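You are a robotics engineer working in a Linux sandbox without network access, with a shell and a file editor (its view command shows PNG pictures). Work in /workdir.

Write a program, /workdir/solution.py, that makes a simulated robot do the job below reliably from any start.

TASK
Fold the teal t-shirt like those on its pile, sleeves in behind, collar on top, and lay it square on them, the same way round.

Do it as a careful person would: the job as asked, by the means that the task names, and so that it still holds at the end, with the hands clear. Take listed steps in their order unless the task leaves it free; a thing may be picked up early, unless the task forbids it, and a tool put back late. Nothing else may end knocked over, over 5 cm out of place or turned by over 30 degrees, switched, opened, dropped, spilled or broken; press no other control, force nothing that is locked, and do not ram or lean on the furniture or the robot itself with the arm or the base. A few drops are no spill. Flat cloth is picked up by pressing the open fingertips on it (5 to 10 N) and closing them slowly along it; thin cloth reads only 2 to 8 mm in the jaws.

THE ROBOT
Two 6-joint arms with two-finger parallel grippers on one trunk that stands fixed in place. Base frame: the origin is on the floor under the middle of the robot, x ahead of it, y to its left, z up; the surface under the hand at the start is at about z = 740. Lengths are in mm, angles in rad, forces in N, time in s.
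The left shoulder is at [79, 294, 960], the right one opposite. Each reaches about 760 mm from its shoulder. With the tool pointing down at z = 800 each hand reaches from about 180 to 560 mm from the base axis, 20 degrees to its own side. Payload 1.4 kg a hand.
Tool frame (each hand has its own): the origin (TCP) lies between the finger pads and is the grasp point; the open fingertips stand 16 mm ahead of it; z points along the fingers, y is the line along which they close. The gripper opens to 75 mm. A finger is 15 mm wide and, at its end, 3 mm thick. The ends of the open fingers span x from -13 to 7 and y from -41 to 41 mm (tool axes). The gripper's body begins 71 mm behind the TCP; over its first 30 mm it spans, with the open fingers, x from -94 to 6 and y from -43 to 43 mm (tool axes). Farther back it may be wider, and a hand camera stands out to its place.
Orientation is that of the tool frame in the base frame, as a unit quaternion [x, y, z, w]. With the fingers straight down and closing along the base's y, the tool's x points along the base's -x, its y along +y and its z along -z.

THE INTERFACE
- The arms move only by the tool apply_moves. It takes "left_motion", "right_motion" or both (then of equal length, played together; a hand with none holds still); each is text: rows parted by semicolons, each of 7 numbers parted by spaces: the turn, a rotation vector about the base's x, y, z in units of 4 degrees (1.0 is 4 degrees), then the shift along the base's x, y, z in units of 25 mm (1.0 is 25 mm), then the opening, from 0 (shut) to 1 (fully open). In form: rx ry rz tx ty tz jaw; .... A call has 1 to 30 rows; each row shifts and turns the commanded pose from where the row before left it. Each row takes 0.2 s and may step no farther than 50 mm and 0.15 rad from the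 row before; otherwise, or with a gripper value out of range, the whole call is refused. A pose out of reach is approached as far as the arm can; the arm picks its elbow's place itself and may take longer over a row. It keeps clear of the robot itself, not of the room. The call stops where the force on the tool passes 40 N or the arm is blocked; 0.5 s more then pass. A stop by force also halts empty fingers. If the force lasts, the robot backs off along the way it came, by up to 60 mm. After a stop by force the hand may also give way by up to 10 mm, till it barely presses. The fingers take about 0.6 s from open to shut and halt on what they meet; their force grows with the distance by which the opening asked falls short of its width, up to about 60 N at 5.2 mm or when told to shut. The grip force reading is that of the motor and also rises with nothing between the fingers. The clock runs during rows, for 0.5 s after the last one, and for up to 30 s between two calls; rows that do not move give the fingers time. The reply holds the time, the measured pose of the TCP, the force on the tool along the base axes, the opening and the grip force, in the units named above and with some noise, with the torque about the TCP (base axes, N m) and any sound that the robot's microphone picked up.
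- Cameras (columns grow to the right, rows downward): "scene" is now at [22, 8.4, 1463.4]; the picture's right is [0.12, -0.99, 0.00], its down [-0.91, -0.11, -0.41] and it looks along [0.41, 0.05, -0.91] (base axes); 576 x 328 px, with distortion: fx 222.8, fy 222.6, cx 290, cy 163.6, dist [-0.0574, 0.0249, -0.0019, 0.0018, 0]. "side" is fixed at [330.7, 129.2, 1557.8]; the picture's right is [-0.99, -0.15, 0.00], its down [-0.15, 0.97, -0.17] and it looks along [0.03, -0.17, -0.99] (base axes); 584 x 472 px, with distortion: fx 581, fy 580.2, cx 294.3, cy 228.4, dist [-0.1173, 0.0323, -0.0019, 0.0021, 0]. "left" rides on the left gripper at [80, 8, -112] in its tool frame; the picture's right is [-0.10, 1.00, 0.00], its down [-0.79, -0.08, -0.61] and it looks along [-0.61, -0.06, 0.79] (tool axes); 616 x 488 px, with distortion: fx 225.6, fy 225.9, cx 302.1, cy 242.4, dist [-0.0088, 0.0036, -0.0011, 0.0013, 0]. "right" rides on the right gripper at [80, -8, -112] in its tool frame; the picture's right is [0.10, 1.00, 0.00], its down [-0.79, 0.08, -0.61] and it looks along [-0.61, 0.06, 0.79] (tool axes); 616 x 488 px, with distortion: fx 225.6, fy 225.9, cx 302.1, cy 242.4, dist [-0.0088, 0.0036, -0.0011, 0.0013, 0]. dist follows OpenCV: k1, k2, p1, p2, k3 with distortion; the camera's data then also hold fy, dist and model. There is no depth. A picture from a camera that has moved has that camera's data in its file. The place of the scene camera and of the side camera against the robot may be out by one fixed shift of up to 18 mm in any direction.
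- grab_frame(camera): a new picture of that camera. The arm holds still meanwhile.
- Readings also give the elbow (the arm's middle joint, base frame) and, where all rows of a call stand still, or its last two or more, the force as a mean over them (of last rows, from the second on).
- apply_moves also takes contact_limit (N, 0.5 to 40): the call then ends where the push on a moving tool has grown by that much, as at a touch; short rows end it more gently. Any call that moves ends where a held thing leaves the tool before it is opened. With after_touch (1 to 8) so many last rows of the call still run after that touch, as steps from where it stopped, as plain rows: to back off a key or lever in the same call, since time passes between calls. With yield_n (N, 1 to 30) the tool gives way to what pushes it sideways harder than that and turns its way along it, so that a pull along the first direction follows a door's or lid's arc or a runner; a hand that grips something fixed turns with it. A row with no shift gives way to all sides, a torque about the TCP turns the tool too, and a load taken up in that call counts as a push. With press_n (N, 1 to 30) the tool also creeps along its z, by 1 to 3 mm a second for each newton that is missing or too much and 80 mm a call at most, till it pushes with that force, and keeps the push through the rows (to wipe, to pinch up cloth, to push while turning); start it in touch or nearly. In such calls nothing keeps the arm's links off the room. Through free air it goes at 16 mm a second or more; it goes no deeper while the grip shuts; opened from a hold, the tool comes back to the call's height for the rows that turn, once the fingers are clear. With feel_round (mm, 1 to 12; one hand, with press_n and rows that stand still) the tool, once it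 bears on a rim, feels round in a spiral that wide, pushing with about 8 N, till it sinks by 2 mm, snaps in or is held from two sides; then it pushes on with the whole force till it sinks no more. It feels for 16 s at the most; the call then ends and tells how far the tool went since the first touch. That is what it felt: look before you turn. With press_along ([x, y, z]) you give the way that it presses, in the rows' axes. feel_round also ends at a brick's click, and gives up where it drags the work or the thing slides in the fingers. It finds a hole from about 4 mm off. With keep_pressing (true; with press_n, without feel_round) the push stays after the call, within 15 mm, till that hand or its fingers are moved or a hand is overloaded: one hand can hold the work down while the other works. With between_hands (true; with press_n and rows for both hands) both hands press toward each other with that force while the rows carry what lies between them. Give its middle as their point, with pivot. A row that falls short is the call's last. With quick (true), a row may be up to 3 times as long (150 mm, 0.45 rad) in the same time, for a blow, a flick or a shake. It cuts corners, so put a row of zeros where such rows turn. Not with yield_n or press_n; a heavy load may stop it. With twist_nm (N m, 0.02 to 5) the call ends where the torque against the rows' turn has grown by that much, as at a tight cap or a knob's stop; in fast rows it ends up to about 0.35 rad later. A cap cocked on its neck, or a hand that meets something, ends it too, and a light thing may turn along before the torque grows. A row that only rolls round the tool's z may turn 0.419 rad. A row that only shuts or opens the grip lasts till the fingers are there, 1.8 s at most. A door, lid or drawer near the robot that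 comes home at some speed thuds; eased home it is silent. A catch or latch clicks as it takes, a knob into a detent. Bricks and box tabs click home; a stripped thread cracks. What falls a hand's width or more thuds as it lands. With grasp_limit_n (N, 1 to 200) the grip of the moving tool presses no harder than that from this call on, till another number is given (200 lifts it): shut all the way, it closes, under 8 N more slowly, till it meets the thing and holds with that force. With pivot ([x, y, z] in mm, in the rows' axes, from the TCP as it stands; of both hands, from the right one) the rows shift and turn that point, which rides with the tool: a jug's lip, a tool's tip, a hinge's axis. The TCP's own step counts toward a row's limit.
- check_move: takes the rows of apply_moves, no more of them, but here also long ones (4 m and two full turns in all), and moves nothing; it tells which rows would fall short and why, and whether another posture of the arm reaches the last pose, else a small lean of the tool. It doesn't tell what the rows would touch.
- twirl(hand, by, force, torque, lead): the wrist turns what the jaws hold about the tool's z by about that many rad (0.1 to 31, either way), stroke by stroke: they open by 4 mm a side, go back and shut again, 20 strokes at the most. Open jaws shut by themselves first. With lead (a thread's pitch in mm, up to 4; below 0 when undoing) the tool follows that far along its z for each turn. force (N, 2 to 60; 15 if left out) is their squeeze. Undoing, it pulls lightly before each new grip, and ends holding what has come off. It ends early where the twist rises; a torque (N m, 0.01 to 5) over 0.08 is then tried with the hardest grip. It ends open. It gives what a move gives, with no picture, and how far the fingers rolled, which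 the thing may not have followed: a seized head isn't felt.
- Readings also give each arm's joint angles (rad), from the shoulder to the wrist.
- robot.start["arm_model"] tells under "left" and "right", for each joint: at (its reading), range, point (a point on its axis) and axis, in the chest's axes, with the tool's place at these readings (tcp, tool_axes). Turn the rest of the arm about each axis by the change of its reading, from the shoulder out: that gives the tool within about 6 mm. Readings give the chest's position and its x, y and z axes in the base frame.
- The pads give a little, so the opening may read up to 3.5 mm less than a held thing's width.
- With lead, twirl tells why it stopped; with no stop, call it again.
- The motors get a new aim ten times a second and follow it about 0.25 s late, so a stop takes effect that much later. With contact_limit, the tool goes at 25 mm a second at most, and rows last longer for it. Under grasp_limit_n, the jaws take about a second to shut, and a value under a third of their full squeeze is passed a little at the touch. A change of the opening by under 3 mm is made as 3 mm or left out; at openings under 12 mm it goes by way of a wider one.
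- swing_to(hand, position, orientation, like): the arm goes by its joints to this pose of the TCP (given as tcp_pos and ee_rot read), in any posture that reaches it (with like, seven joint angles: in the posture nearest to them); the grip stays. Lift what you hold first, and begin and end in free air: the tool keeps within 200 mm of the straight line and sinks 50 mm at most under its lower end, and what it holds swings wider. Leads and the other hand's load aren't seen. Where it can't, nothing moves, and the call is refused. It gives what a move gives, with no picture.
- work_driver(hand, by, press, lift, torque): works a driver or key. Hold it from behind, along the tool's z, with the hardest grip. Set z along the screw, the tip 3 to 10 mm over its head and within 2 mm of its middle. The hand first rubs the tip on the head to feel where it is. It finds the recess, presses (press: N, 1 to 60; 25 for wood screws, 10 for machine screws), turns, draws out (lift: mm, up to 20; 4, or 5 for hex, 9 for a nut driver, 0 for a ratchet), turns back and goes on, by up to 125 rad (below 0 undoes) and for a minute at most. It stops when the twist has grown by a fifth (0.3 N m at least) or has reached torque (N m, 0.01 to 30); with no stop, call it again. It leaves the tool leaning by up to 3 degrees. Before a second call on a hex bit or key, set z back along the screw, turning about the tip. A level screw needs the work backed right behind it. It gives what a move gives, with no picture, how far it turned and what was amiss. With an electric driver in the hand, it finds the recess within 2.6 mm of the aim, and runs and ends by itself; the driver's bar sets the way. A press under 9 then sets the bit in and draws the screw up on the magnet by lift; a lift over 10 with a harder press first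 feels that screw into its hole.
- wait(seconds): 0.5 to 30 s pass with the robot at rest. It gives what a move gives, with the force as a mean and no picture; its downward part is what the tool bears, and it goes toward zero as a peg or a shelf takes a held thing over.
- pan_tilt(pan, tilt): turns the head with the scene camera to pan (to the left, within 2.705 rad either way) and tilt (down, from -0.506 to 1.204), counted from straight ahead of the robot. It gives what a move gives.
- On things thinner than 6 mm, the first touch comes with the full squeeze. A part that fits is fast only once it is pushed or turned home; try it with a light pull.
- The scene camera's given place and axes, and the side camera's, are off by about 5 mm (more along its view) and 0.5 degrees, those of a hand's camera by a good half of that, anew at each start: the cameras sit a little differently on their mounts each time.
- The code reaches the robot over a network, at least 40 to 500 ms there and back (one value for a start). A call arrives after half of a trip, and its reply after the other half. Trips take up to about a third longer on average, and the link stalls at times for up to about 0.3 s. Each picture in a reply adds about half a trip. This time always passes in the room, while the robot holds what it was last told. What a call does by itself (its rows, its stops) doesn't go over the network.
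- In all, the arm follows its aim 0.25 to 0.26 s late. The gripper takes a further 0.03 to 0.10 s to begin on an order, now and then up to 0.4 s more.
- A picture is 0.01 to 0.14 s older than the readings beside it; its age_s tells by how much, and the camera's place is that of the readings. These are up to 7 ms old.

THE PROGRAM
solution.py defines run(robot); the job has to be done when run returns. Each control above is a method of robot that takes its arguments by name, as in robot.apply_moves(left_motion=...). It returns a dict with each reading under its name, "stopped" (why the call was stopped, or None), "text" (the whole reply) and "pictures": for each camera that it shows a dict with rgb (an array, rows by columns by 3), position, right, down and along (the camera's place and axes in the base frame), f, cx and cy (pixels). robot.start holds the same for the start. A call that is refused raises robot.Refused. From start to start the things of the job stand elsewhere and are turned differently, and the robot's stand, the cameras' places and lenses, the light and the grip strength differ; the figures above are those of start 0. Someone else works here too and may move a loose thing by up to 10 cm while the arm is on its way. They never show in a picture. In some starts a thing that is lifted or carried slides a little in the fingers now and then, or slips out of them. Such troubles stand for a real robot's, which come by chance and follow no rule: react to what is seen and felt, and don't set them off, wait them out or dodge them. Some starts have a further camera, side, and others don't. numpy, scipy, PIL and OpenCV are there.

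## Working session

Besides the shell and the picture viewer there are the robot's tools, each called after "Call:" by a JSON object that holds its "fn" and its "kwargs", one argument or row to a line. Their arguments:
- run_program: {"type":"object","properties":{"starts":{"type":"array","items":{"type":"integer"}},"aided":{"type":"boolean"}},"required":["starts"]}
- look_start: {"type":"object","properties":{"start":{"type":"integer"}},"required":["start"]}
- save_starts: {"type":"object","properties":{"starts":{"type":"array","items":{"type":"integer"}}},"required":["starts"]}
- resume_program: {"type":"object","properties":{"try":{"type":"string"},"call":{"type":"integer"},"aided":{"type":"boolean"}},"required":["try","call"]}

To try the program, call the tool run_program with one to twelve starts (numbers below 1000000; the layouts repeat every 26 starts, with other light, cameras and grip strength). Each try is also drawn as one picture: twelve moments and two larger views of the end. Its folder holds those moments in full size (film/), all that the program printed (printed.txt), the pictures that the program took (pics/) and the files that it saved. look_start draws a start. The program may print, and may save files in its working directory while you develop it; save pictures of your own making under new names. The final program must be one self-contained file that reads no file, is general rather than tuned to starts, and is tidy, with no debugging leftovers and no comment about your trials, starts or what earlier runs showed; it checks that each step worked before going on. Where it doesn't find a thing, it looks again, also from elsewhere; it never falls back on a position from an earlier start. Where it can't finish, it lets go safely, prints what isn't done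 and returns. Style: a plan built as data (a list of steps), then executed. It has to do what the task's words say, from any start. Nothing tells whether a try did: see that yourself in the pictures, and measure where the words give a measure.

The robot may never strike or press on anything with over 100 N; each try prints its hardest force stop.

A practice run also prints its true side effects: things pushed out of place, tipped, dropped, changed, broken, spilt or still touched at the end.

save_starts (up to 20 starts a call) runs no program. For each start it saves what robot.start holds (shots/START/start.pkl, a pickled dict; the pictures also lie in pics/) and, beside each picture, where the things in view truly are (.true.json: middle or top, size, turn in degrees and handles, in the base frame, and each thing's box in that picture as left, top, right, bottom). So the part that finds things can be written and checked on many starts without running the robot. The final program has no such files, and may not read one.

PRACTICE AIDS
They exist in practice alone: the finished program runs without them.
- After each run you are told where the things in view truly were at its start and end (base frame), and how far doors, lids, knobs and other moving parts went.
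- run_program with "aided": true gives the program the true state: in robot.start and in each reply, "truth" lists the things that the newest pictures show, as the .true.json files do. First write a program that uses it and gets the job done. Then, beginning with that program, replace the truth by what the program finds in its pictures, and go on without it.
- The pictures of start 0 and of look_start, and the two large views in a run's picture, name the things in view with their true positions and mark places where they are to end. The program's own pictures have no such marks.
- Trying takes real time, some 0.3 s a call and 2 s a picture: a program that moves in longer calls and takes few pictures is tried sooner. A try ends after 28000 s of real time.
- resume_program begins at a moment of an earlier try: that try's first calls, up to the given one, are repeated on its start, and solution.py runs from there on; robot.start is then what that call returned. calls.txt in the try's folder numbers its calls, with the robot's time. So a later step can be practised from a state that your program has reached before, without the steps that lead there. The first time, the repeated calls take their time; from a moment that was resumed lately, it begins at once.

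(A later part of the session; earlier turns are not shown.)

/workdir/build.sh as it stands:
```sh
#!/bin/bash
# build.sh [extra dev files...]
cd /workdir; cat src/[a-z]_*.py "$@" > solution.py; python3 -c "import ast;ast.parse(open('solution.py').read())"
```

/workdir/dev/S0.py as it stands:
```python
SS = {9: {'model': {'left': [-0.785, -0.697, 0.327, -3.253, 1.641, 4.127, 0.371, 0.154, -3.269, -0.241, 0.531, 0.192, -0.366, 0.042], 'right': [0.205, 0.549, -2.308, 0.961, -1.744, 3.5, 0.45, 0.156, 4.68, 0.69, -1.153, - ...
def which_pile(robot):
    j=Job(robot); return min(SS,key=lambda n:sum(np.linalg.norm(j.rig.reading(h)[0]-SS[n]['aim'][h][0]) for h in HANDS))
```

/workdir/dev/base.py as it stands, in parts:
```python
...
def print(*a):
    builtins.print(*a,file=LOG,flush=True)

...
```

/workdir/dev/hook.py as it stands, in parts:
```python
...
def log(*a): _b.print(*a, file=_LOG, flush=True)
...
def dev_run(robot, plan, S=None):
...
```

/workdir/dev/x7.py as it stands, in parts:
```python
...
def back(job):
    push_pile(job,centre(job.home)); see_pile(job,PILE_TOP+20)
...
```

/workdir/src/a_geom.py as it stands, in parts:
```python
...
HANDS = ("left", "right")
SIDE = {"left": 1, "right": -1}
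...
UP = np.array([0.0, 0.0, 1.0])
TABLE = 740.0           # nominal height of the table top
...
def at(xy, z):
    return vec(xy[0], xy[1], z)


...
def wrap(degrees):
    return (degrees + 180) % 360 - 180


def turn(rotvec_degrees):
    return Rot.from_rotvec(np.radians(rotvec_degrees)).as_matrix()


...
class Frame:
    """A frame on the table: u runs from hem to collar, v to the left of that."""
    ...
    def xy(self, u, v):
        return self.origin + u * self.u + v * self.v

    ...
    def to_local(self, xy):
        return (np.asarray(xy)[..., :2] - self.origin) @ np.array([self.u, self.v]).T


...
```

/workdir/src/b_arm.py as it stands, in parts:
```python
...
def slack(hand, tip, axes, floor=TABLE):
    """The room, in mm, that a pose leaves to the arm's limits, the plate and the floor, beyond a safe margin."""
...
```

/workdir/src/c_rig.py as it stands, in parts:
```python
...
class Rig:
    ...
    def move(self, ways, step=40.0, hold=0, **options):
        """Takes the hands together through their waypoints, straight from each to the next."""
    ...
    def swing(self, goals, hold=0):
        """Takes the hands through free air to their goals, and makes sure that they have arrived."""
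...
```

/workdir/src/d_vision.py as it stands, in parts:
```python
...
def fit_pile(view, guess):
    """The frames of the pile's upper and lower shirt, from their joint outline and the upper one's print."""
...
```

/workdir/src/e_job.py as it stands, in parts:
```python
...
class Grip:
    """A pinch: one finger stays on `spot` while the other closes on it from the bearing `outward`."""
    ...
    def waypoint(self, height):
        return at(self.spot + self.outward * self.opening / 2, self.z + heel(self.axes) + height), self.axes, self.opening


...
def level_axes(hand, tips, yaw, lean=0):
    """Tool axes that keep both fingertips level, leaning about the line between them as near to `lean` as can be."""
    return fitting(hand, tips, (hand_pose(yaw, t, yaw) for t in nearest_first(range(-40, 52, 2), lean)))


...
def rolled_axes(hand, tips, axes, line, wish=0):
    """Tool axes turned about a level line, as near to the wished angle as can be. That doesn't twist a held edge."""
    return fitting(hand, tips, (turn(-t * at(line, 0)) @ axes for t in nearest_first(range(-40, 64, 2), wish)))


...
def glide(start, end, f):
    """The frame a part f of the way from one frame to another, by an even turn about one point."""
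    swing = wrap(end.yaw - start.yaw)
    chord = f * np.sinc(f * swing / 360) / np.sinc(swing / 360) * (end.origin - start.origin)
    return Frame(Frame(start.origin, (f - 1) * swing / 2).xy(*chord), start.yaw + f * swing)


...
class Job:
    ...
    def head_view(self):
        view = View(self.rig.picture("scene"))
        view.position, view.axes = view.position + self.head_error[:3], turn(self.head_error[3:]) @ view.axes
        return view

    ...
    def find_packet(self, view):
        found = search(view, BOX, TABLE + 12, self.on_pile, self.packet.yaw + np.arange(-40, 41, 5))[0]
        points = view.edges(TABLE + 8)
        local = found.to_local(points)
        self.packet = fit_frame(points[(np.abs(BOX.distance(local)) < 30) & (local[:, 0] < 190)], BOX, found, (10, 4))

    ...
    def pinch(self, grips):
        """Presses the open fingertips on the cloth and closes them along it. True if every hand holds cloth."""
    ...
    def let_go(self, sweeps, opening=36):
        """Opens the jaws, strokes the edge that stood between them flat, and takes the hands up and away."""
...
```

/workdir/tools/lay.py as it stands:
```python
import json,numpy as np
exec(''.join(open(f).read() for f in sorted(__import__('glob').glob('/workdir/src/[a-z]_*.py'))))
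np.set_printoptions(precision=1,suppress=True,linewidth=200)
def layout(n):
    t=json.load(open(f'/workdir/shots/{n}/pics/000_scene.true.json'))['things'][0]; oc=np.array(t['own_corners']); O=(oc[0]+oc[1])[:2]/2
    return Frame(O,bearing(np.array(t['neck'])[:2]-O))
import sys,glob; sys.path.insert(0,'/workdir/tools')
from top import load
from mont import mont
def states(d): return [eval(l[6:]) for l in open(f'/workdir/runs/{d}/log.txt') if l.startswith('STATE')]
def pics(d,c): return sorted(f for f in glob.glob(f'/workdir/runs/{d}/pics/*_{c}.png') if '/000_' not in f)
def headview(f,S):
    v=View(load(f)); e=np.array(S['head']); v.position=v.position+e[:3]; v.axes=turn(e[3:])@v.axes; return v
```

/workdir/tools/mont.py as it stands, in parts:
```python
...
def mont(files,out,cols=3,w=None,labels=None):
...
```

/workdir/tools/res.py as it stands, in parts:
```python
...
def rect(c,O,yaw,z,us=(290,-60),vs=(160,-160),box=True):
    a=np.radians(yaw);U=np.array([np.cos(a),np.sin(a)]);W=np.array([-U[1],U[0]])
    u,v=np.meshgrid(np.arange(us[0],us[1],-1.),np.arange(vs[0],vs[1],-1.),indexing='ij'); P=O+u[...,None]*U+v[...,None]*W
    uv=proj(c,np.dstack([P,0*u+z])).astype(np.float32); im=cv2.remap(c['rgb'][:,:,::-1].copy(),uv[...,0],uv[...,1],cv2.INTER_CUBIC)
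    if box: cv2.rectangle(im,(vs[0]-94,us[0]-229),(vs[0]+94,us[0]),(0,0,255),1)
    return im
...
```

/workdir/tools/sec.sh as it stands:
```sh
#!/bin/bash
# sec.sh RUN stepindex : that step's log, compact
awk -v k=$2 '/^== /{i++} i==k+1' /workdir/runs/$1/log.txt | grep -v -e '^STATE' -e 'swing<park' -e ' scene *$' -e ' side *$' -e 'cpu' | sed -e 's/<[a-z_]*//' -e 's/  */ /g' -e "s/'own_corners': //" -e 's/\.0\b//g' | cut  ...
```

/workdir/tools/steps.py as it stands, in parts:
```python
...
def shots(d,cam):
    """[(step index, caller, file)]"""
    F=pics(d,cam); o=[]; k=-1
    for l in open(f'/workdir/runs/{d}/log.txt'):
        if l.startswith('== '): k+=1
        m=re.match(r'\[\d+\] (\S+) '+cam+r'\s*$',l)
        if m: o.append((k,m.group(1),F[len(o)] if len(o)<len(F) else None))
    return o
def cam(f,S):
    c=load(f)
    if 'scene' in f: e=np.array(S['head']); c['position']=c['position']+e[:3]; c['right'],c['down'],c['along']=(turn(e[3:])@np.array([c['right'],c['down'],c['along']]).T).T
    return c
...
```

View /workdir/view/a.png

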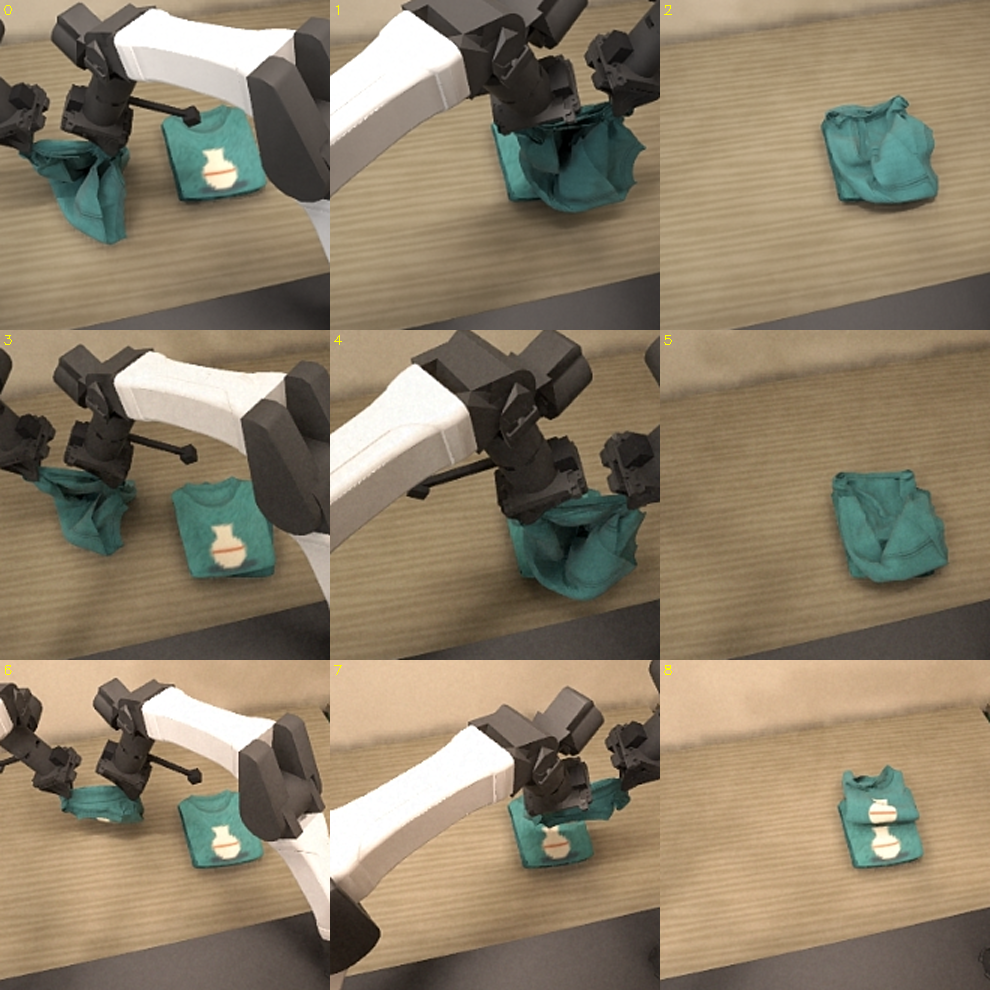

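```bash
cd /workdir && cat > /tmp/t.py <<'E'
exec(open('/workdir/tools/steps.py').read().split("if __name__")[0])
ims=[]
for d in ('019_start9','019_start2','019_start3'):
    F=[f for k,w,f in shots(d,'scene') if k==7]; ims.append(cv2.imread(F[1])[60:240,220:400])
F=pics('017_start9','scene'); ims.append(cv2.imread(F[1])[110:290,130:310])
for d in ('019_start9','019_start2','019_start3'):
    F=[f for k,w,f in shots(d,'scene') if k==7]; ims.append(cv2.imread(F[2])[100:220,240:360])
ims.append(cv2.imread(pics('017_start9','side')[0])[110:370,130:390])
mont(ims,'view/a.png',4,340)
E
python3 /tmp/t.py;  tools/sec.sh 019_start9 7 | grep -v -e let_go -e swing; tools/sec.sh 019_start3 7 | grep -e carry -e truth -e est
```

```text
== lay the shirt on the pile
[108] pinch t=187 |l1 [555 117 777] e[ 1 0 -2] F[-2 0 0] w53.9 g0 |r1 [520 -13 778] e[ 0 3 -0] F[-1 -1 1] w53.9 g0
[109] pinch t=189 |l2 [554 117 753] e[-0 0 -3] F[-3 0 0] w53.9 g0 |r2 [520 -13 756] e[0 2 1] F[ 0 -0 0] w53.9 g0
[110] pinch t=190 |l4 [555 117 745] e[ 1 0 -11] F[ 1 -0 6] w53.9 g0 |r4 [521 -13 746] e[ 1 2 -10] F[-0 -1 4] w53.9 g0
[111] pinch t=192 |l8 [538 120 743] e[ 9 -3 -14] F[3 0 8] w2.3 g52 |r8 [504 -3 746] e[ 8 6 -11] F[2 0 9] w2.9 g54
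[112] carry t=199 |l30 [ 587 -120 1028] e[-0 -0 -5] F[-2 2 -1] w2 g51 |r30 [ 576 -255 1027] e[-2 2 -6] F[-1 -0 0] w2.6 g54
[113] carry t=201 |l4 [ 596 -136 1028] e[-2 0 -4] F[-1 2 -0] w2 g51 |r4 [ 588 -270 1024] e[-2 4 -8] F[ 1 0 -0] w2.6 g54
[115] carry t=207 |l25 [ 414 -128 801] e[ 2 -2 -3] F[ 2 -1 0] w2 g51 |r25 [ 411 -261 801] e[ 5 3 -3] F[1 1 1] w2.6 g54
 est shirt [263. 8.] 2; packet [544. 49.] -195; pile [ 483. -199.] -3; base [ 499. -196.] -4; home [ 437. -405.] -30 (1, 22, 0)
 truth {[[562, -91, 744], [553, -269, 792], [540, -154, 797], [556, -199, 786]], 'neck': [603, -197, 770], 'top_z': 824}
[114] carry t=224 |l30 [ 467 -88 1022] e[-19 5 -11] F[ 0 -1 -0] w7 g18 |r30 [ 471 -227 1025] e[-1 3 -7] F[-0 1 -2] w6.5 g14
[115] carry t=226 |l5 [ 474 -123 1020] e[-19 4 -12] F[-0 -0 -1] w7 g17 |r5 [ 481 -261 1025] e[-1 3 -7] F[1 0 0] w6.5 g15
[117] carry t=232 |l24 [ 303 -116 799] e[-5 -3 -5] F[ 2 -1 5] w7.2 g18 |r24 [ 303 -246 800] e[ 5 5 -4] F[2 0 1] w6.5 g15
 est shirt [250. -5.] 0; packet [547. 48.] -197; pile [ 378. -187.] -4; base [ 380. -211.] -12; home [ 385. -453.] 19 (1, 12, 15)
 truth {[[448, -141, 790], [435, -256, 785], [410, -128, 817], [406, -234, 799]], 'neck': [479, -174, 784], 'top_z': 823}
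```

View /workdir/view/a.png

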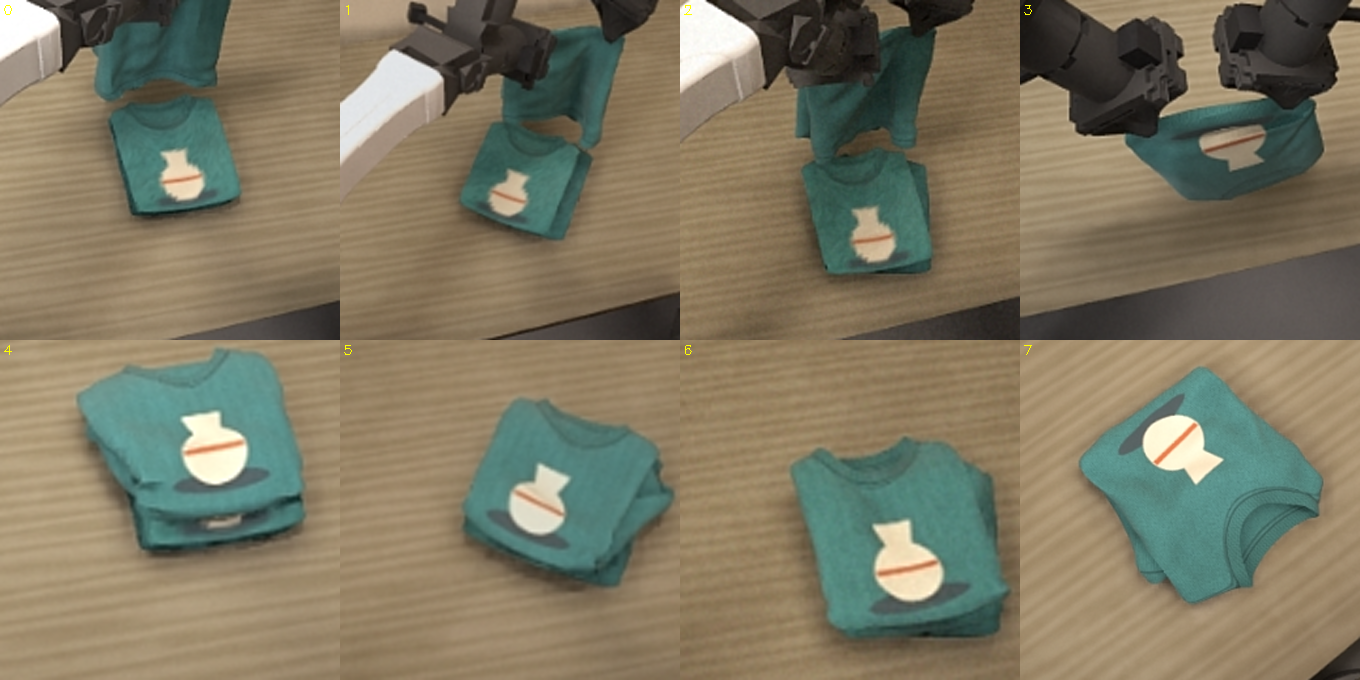

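```bash
cd /workdir && cat > dev/x8.py <<'E'
def lay_j(self,h=135,out=325,back=((290,140),(230,150),(170,150),(105,120),(40,64))):
    rig, view = self.rig, self.head_view()
    self.pile, self.base = fit_pile(view, self.pile); self.find_packet(view)
    edge, pile, grips = Frame(self.packet.origin, wrap(self.packet.yaw + 180)), self.pile, {}
    for hand, side in SIDE.items():
        spot = edge.xy(-34, side * 68)
        tips = [at(spot + 27 * edge.u, TABLE + z) for z in (0, 60)]
        grips[hand] = Grip(spot, edge.yaw, level_axes(hand, tips, edge.yaw - side * 90, 25), 54, TABLE + 4)
    rig.swing({h: g.waypoint(70) for h, g in grips.items()}, hold=1)
    self.pinch(grips)
    def carry(stations, step):
        ways = {h: [] for h in HANDS}
        for frame, u, z, roll in stations:
            for hand, side in SIDE.items():
                tip, axes = at(frame.xy(u, side * 69), TABLE+z), turn((frame.yaw - edge.yaw) * UP) @ grips[hand].axes
                ways[hand].append((tip, rolled_axes(hand, [tip], axes, frame.v, roll), 0))
        log('   slack',[min(round(slack(h,*w[:2])) for w in ways[h]) for h in HANDS])
        rig.move(ways, step=step)
    over=Frame(pile.xy(out,0),pile.yaw); beside=Frame(pile.xy(out,pile.to_local(edge.origin)[1]),pile.yaw)
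    start=Frame(edge.xy(-30,0),edge.yaw)
    carry([(start,0,30,0),(glide(start,beside,.5),0,85,0),(beside,0,h,0)]+[(glide(beside,over,f),0,h,0) for f in (.25,.5,.75,1,1,1)],16); self.head_view()
    carry([(pile,u,z,0) for u,z in back[:3]],14); self.head_view()
    carry([(pile,u,z,r) for (u,z),r in zip(back[3:],(10,20))],14)
    self.let_go({h: -33 * pile.u for h in HANDS})
def run(robot):
    n=which_pile(robot); dev_run(robot,[('lay',lay_j,())],SS[n])
E
./build.sh dev/hook.py dev/S0.py dev/x8.py
cat > tools/lays.py <<'E'
exec(open('/workdir/tools/steps.py').read().split("if __name__")[0])
from res import rect
ims=[]
for d in sys.argv[1:]:
    F=pics(d,'scene'); S=states(d)[-1]; row=[cv2.resize(cv2.imread(f)[50:230,200:380],(330,330),interpolation=cv2.INTER_CUBIC) for f in F[-3:-1]]
    c='side' if pics(d,'side') else 'scene'
    row.append(rect(cam(pics(d,c)[-1],S),np.array(S['pile'][:2]),S['pile'][2],795,(280,-50),(140,-140))); ims.append(np.hstack(row))
    print(d,*[re.sub(' +',' ',l[:170]) for l in open(f'runs/{d}/log.txt') if 'slack' in l or 'pinch<' in l and '8 [' in l or 'STOP' in l or 'TROU' in l],sep='')
    print(*[l for l in open(f'runs/{d}/log.txt') if 'truth' in l or ' est ' in l][-4:],sep='')
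ims+=[0*ims[0]]*(len(ims)%2 if len(ims)>1 else 0)
cv2.imwrite('view/a.png',ims[0] if len(ims)==1 else np.vstack([np.hstack(ims[i:i+2]) for i in range(0,len(ims),2)]))
E
```

```text
(no output)
```

Call:
{"fn": "resume_program", "kwargs": {
  "try": "019_start3",
  "call": 101,
  "aided": true
}}

```text
start 3: the program ran to its end; ended at 241 s after 21 calls; force stops 0; side effects: tee pile was pushed out of place; picture: runs/023_start3/film.png
truly, at the start (base frame, mm): teal t-shirt middle [425.0, -92.0, 742.0], its own corners (two of the hem, then the upper outer ends) [[214.0, -284.0, 742.0], [176.0, 47.0, 742.0], [511.0, 171.0, 743.0], [568.0, -330.0, 743.0]], the middle of its top edge [627.0, -69.0, 742.0], 100% lying open; folded teal t-shirt middle [382.0, -457.0, 771.0], turned -67.0 degrees; folded teal t-shirt middle [390.0, -450.0, 750.0], turned -69.0 degrees
truly, at the end (base frame, mm): teal t-shirt middle [373.0, -175.0, 796.0], its own corners (two of the hem, then the upper outer ends) [[479.0, -99.0, 784.0], [473.0, -203.0, 785.0], [392.0, -106.0, 805.0], [401.0, -234.0, 803.0]], the middle of its top edge [482.0, -164.0, 787.0], 26% lying open
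```

```bash
cd /workdir && python3 tools/lays.py 023_start3
```

```text
023_start3[109] pinch<lay_j t=212 |l8 [526 123 738] e[-10 1 -19] F[ 3 -1 14] w7.7 g12 |r8 [508 -4 746] e[ 12 4 -10] F[ 1 -2 7] w7.7 g12
 slack [1, 1]
 slack [4, 4]
 slack [32, 23]

   est shirt [250.  -5.] 0; packet [521.  40.] -185; pile [ 390. -190.] 5; base [ 390. -190.] 5; home [ 385. -453.] 19 
   truth {'own_corners': [[369.0, 182.0, 769.0], [324.0, 32.0, 765.0], [465.0, 142.0, 747.0], [418.0, 17.0, 750.0]], 'neck': [358.0, 108.0, 742.0], 'top_z': 776.0}
   est shirt [250.  -5.] 0; packet [547.  48.] -197; pile [ 378. -187.] -4; base [ 380. -211.] -12; home [ 385. -453.] 19 
   truth {'own_corners': [[479.0, -99.0, 784.0], [473.0, -203.0, 785.0], [392.0, -106.0, 805.0], [401.0, -234.0, 803.0]], 'neck': [482.0, -164.0, 787.0], 'top_z': 817.0}
```

View /workdir/view/a.png

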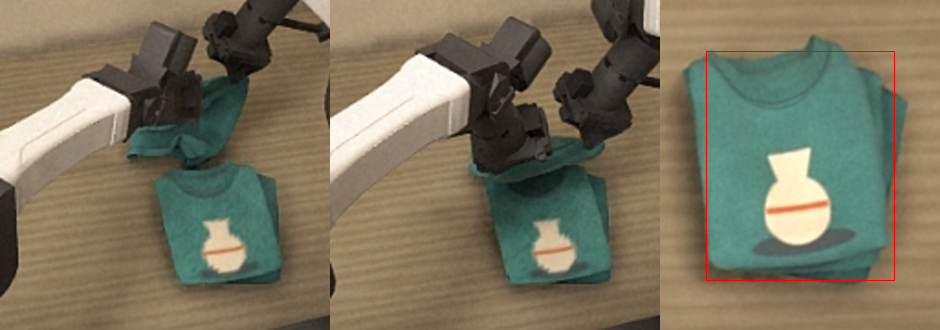

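```bash
cd /workdir && wc -l src/*.py dev/*.py tools/* && cat src/a_geom.py src/b_arm.py
```

```text
   112 src/a_geom.py
    82 src/b_arm.py
   125 src/c_rig.py
   220 src/d_vision.py
   397 src/e_job.py
     3 dev/S0.py
    27 dev/arm.py
    90 dev/base.py
    23 dev/e1.py
    22 dev/e2.py
    23 dev/e3.py
    40 dev/e4.py
    25 dev/e5.py
    26 dev/fake.py
    64 dev/hook.py
    30 dev/kin.py
   178 dev/lib.py
     9 dev/mkall.py
     4 dev/mkres.py
   219 dev/old_e_job.py
    61 dev/prim.py
     3 dev/which.py
    28 dev/x1.py
    34 dev/x2.py
    21 dev/x3.py
    83 dev/x4.py
    25 dev/x5.py
    44 dev/x6.py
    69 dev/x7.py
    26 dev/x8.py
    45 tools/calfit.py
    43 tools/calfit2.py
    39 tools/camerr.py
    30 tools/dry.py
    13 tools/lay.py
    11 tools/lays.py
    14 tools/mont.py
    19 tools/res.py
     3 tools/sec.sh
     7 tools/seq.py
    13 tools/sheet.py
    10 tools/show.py
    23 tools/steps.py
    24 tools/t_cal.py
    12 tools/tab.py
    19 tools/top.py
    15 tools/zoom.py
  2453 total
import cv2
import numpy as np
from scipy.optimize import least_squares
from scipy.spatial import cKDTree
from scipy.spatial.transform import Rotation as Rot

HANDS = ("left", "right")
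SIDE = {"left": 1, "right": -1}
OTHER = {"left": "right", "right": "left"}
UP = np.array([0.0, 0.0, 1.0])
TABLE = 740.0           # nominal height of the table top
CLOTH = TABLE + 2       # height of the flat shirt's outline
PILE_TOP = TABLE + 42
JAW_MAX = 75.0


class Trouble(Exception):
    """A step cannot be finished."""


# ---------------------------------------------------------------- plane geometry

def vec(*values):
    return np.array(values, float)


def at(xy, z):
    return vec(xy[0], xy[1], z)


def heading(degrees):
    return vec(np.cos(np.radians(degrees)), np.sin(np.radians(degrees)))


def bearing(v):
    return float(np.degrees(np.arctan2(v[1], v[0])))


def wrap(degrees):
    return (degrees + 180) % 360 - 180


def turn(rotvec_degrees):
    return Rot.from_rotvec(np.radians(rotvec_degrees)).as_matrix()


def angle_between(a, b):
    """Angle in degrees between two rotation matrices."""
    return float(np.degrees(np.arccos(np.clip((np.sum(a * b) - 1) / 2, -1, 1))))


class Frame:
    """A frame on the table: u runs from hem to collar, v to the left of that."""

    def __init__(self, origin, yaw):
        self.origin, self.yaw = vec(*origin[:2]), float(yaw)
        self.u, self.v = heading(yaw), heading(yaw + 90)

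    def xy(self, u, v):
        return self.origin + u * self.u + v * self.v

    def to_world(self, uv):
        return self.origin + np.asarray(uv) @ np.array([self.u, self.v])

    def to_local(self, xy):
        return (np.asarray(xy)[..., :2] - self.origin) @ np.array([self.u, self.v]).T


class Outline:
    """A closed polygon that tells how far points lie outside it."""

    def __init__(self, corners):
        self.corners = np.array(corners, float)
        following = np.roll(self.corners, -1, 0)
        area = np.sum(self.corners[:, 0] * following[:, 1] - self.corners[:, 1] * following[:, 0])
        points, normals = [], []
        for a, b in zip(self.corners, following):
            length = np.linalg.norm(b - a)
            count = max(1, int(length))
            points.append(a + np.outer((np.arange(count) + 0.5) / count, b - a))
            normals.append(np.tile(np.sign(area) * vec(b[1] - a[1], a[0] - b[0]) / length, (count, 1)))
        self.points, self.normals = np.vstack(points), np.vstack(normals)
        self.tree = cKDTree(self.points)

    def distance(self, points):
        gap, nearest = self.tree.query(points)
        across = np.sum((points - self.points[nearest]) * self.normals[nearest], 1)
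        return np.where(gap > 2, np.sign(across) * gap, across)


def joined(left_half, right_half):
    return Outline(left_half + [(u, -v) for u, v in right_half[::-1] if v])


# The flat shirt, from the middle of its hem: hem corner, armpit, cuff, shoulder, collar.
SHIRT_HALF = [(0, 166.5), (262, 167.5), (249, 204), (340, 261), (375, 206), (410, 142),
              (428, 98), (438, 74), (452, 54), (441, 35), (436, 0)]
STRIP_HALF = [(0, 92), (425, 92)] + SHIRT_HALF[-4:]     # with the side folded in
SHIRT, STRIP = joined(SHIRT_HALF, SHIRT_HALF), joined(STRIP_HALF, STRIP_HALF)
# A folded shirt, from the middle of its folded edge.
LENGTH, WIDTH = 229.0, 189.0
FOLDED = joined(*[[(3, 70), (8, 80), (100, 86), (195, 91), (210, 88), (217, 68), (226, 60), (219, 40), (215, 0)]] * 2)
BOX = joined(*[[(0, WIDTH / 2), (LENGTH, WIDTH / 2)]] * 2)


def middle(folded):
    return folded.xy(LENGTH / 2, 0)


def around(centre, yaw):
    """The frame of a folded shirt with its middle at a place."""
    return Frame(centre - LENGTH / 2 * heading(yaw), yaw)

# ---------------------------------------------------------------- the arm

ARM_BASE = {"left": vec(60, 300, 960), "right": vec(60, -300, 960)}
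SHOULDER, UPPER_ARM, FOREARM, WRIST, ELBOW_BEND = 20.0, 264.0, 252.3, 74.0, 1.811
WRIST_TO_TIP = vec(43.6, 0, 182.5)      # in tool axes; poses below are those of the fingertips
TCP_TO_TIP = vec(0, 0, 16)
JOINT_LIMITS = np.array([(-2.5, 2.5), (-1.5, 2.05), (0.25, 3.05), (-1.53, 1.53), (-1.5, 1.5), (-2.06, 2.06)])
PLATE = (vec(-100, -430, 840), vec(162, 430, 895))      # the robot's own mounting plate
# Balls that cover the hand, in tool axes from the fingertips: body, fingers, camera.
HAND_BALLS = np.array([(-44, 0, -141, 36), (-44, 25, -104, 34), (-44, -25, -104, 34), (-25, 0, -61, 28),
                       (85, 0, -136, 22), (35, 0, -156, 12)], float)
FINGERS_DOWN = np.diag([-1.0, 1.0, -1.0])


def hand_pose(yaw, lean=0.0, toward=0.0):
    """Tool axes: fingers down, closing across `yaw`, then pointed by `lean` degrees to the bearing `toward`."""
    return turn(lean * at(heading(toward - 90), 0)) @ turn(yaw * UP) @ FINGERS_DOWN


def forward(hand, q):
    """Fingertip position, tool axes and the places of shoulder, elbow, wrist and hand root."""
    out, across = vec(np.cos(q[0]), np.sin(q[0]), 0), vec(-np.sin(q[0]), np.cos(q[0]), 0)
    rise, pitch = ELBOW_BEND - q[1] - q[2], np.pi - q[1] - q[2] - q[3]
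    down, ahead = np.sin(pitch) * out - np.cos(pitch) * UP, np.cos(pitch) * out + np.sin(pitch) * UP
    shoulder = ARM_BASE[hand] + SHOULDER * out
    elbow = shoulder + UPPER_ARM * (np.sin(q[1]) * out + np.cos(q[1]) * UP)
    wrist = elbow + FOREARM * (np.cos(rise) * out + np.sin(rise) * UP)
    root = wrist + WRIST * down
    z = np.cos(q[4]) * down + np.sin(q[4]) * across
    beside = np.cos(q[4]) * across - np.sin(q[4]) * down
    axes = np.array([np.sin(q[5]) * beside - np.cos(q[5]) * ahead, np.cos(q[5]) * beside + np.sin(q[5]) * ahead, z]).T
    return root + axes @ WRIST_TO_TIP, axes, (shoulder, elbow, wrist, root, root + 50 * ahead)


def inverse(hand, tip, axes):
    """Joint angles for a pose, and by how many mm the arm could stretch farther."""
    root = tip - axes @ WRIST_TO_TIP - ARM_BASE[hand]
    swing = np.arctan2(root[1], root[0])
    out, across = vec(np.cos(swing), np.sin(swing), 0), vec(-np.sin(swing), np.cos(swing), 0)
    pitch = np.arctan2(axes[:, 2] @ out, -axes[2, 2])
    ahead = np.cos(pitch) * out + np.sin(pitch) * UP
    r, z = root @ out - WRIST * np.sin(pitch) - SHOULDER, root[2] + WRIST * np.cos(pitch)
    spare = UPPER_ARM + FOREARM - np.hypot(r, z)
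    span = UPPER_ARM + FOREARM - max(spare, 0.01)
    lift = np.arctan2(z, r) + np.arccos(np.clip((UPPER_ARM**2 + span**2 - FOREARM**2) / (2 * UPPER_ARM * span), -1, 1))
    rise = np.arctan2(z - UPPER_ARM * np.sin(lift), r - UPPER_ARM * np.cos(lift))
    shoulder = np.pi / 2 - lift
    elbow = ELBOW_BEND - rise - shoulder
    return vec(swing, shoulder, elbow, np.pi - pitch - shoulder - elbow,
               np.arcsin(np.clip(axes[:, 2] @ across, -1, 1)),
               np.arctan2(axes[:, 1] @ ahead, -axes[:, 0] @ ahead)), spare


def joint_error(q, model):
    """True minus read joint angles: a zero offset each, and the shoulder's and elbow's sag."""
    elbow_load = np.cos(ELBOW_BEND - q[1] - q[2]) + 0.35 * np.sin(q[1] + q[2] + q[3])
    return np.radians(model[:6] + vec(0, model[6] * (1.4 * np.sin(q[1]) + elbow_load), model[7] * elbow_load, 0, 0, 0))


def balls(hand, q):
    """Rows of x, y, z, radius that cover the arm beyond its shoulder."""
    tip, axes, (shoulder, elbow, wrist, root, motor) = forward(hand, q)
    arm = [(*(shoulder + (elbow - shoulder) * f), 45) for f in (0.5, 0.75)] + [(*elbow, 58)]
    arm += [(*(elbow + (wrist - elbow) * f), 42) for f in (0.25, 0.5, 0.75, 1)] + [(*root, 40), (*motor, 42)]
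    return np.vstack([arm, np.c_[tip + HAND_BALLS[:, :3] @ axes.T, HAND_BALLS[:, 3]]])


def gap_between(a, b):
    return float(np.min(np.linalg.norm(a[:, None, :3] - b[None, :, :3], axis=2) - a[:, None, 3] - b[None, :, 3]))


def slack(hand, tip, axes, floor=TABLE):
    """The room, in mm, that a pose leaves to the arm's limits, the plate and the floor, beyond a safe margin."""
    q, spare = inverse(hand, tip, axes)
    body = balls(hand, q)
    outside = np.maximum(np.maximum(PLATE[0] - body[:, :3], body[:, :3] - PLATE[1]), 0)
    return min(spare - 16,
               200 * np.min(np.minimum(q - JOINT_LIMITS[:, 0], JOINT_LIMITS[:, 1] - q)) - 24,
               np.min(np.linalg.norm(outside, axis=1) - body[:, 3]) - 18,
               np.min(body[:, 2] - body[:, 3]) - floor - 8)
```

```bash
cd /workdir && cat src/c_rig.py
```

```text
# ---------------------------------------------------------------- moving the hands

class Rig:
    """Moves the hands between true poses. A waypoint is (fingertips, tool axes, opening in mm)."""

    def __init__(self, robot):
        self.robot, self.reply = robot, robot.start
        self.model = {h: np.zeros(14) for h in HANDS}      # joint errors (8) and the camera's seat (6)
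        self.aim = {h: self.reading(h) for h in HANDS}
        self.opening = {h: float(self.reply[h + "_gripper_width"]) for h in HANDS}

    def reading(self, hand):
        axes = Rot.from_quat(self.reply[hand + "_ee_rot"]).as_matrix()
        return vec(*self.reply[hand + "_tcp_pos"]) + axes @ TCP_TO_TIP, axes

    def to_true(self, hand, tip, axes):
        q = inverse(hand, tip, axes)[0]
        return forward(hand, q + joint_error(q, self.model[hand]))[:2]

    def to_read(self, hand, tip, axes):
        q = inverse(hand, tip, axes)[0]
        return forward(hand, q - joint_error(q - joint_error(q, self.model[hand]), self.model[hand]))[:2]

    def pose(self, hand):
        """The true pose that the hand was last sent to."""
        return self.to_true(hand, *self.aim[hand])

    def measured(self, hand):
        return self.to_true(hand, *self.reading(hand))

    def holds(self, hand):
        """Whether the shut jaws have cloth between them."""
        return 0.6 < self.reply[hand + "_gripper_width"] < 20

    def push(self, hand):
        return self.reply[hand + "_ft_force"][2]

    def resync(self, hands):
        for hand in hands:
            self.aim[hand] = self.reading(hand)

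    def play(self, rows, **options):
        """Sends rows of (fingertips, axes, opening) as the motors read them. False if the arm fell short."""
        count = len(next(iter(rows.values())))
        for first in range(0, count, 30):
            motions = {}
            for hand, poses in rows.items():
                lines = []
                for tip, axes, opening in poses[first:first + 30]:
                    old_tip, old_axes = self.aim[hand]
                    spin = Rot.from_matrix(axes @ old_axes.T).as_rotvec(degrees=True) / 4
                    shift = (tip - old_tip - (axes - old_axes) @ TCP_TO_TIP) / 25
                    lines.append(" ".join(f"{x:.4f}" for x in (*spin, *shift, min(1, opening / JAW_MAX))))
                    self.aim[hand], self.opening[hand] = (tip, axes), opening
                motions[hand + "_motion"] = "; ".join(lines)
            self.reply = self.robot.apply_moves(**motions, **options)
            short = [h for h in rows if h + " hand out of reach" in self.reply["text"]]
            if self.reply["stopped"] or short:
                self.resync(rows if self.reply["stopped"] else short)
                return False
        return True

    def move(self, ways, step=40.0, hold=0, **options):
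        """Takes the hands together through their waypoints, straight from each to the next."""
        rows = {h: [] for h in ways}
        last = {h: self.aim[h] for h in ways}
        for k in range(max(map(len, ways.values()))):
            goal = {h: way[min(k, len(way) - 1)] for h, way in ways.items()}
            read = {h: self.to_read(h, *goal[h][:2]) for h in ways}
            count = int(np.ceil(max(1, *(max(np.linalg.norm(read[h][0] - last[h][0]) / step,
                                             angle_between(read[h][1], last[h][1]) / 8) for h in ways))))
            for h in ways:
                spin = Rot.from_matrix(read[h][1] @ last[h][1].T).as_rotvec(degrees=True)
                rows[h] += [(last[h][0] + f * (read[h][0] - last[h][0]), turn(f * spin) @ last[h][1], goal[h][2])
                            for f in np.arange(1, count + 1) / count]
            last = read
        return self.play({h: r + r[-1:] * hold for h, r in rows.items()}, **options)

    def swing_way(self, hand, goal):
        """Waypoints to a goal by an even turn of all joints, raised where that would come too low."""
        start = inverse(hand, *self.pose(hand))[0]
        end = inverse(hand, *goal[:2])[0]
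        ends = [forward(hand, q)[0] for q in (start, end)]
        lowest = min(ends[0][2], ends[1][2], TABLE + 110) - 5
        fine = np.linspace(0, 1, 41)
        for raised in np.arange(0, 0.6, 0.1):
            poses = [forward(hand, start + f * (end - start) - vec(0, raised * np.sin(np.pi * f), 0, 0, 0, 0))[:2]
                     for f in fine]
            if all(tip[2] > lowest and slack(hand, tip, axes) > -14 for tip, axes in poses[4:-4:2]):
                break
        else:
            poses = [forward(hand, start + f * (end - start))[:2] for f in fine]
        rows = np.cumsum([0] + [max(np.linalg.norm(b[0] - a[0]) / 42, angle_between(a[1], b[1]) / 7.3)
                                for a, b in zip(poses, poses[1:])])
        count = max(1, int(np.ceil(rows[-1])))
        joints = np.array([inverse(hand, *p)[0] for p in poses])
        return [(*forward(hand, vec(*(np.interp(r, rows, column) for column in joints.T)))[:2], goal[2])
                for r in np.arange(1, count + 1) / count * rows[-1]]

    def swing(self, goals, hold=0):
        """Takes the hands through free air to their goals, and makes sure that they have arrived."""
        for _ in range(3):
            self.move({h: self.swing_way(h, goal) for h, goal in goals.items()}, step=46, hold=hold)
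            goals = {h: goal for h, goal in goals.items() if not self.is_at(h, goal)}
            if not goals:
                return
            self.resync(goals)
        raise Trouble("the %s hand cannot get to its place" % next(iter(goals)))

    def is_at(self, hand, goal):
        tip, axes = self.measured(hand)
        return np.linalg.norm(tip - goal[0]) < 12 and angle_between(axes, goal[1]) < 4

    def park(self, hands=HANDS):
        """Moves the hands to the sides, where they hide nothing from the head's camera."""
        goals = {}
        for hand in hands:
            outward = 35 if hand == "left" else -72
            goals[hand] = (at(ARM_BASE[hand][:2] + 270 * heading(outward), 950), hand_pose(outward), 40)
        self.swing(goals)

    def picture(self, camera):
        return self.robot.grab_frame(camera=camera)["pictures"][camera]
```

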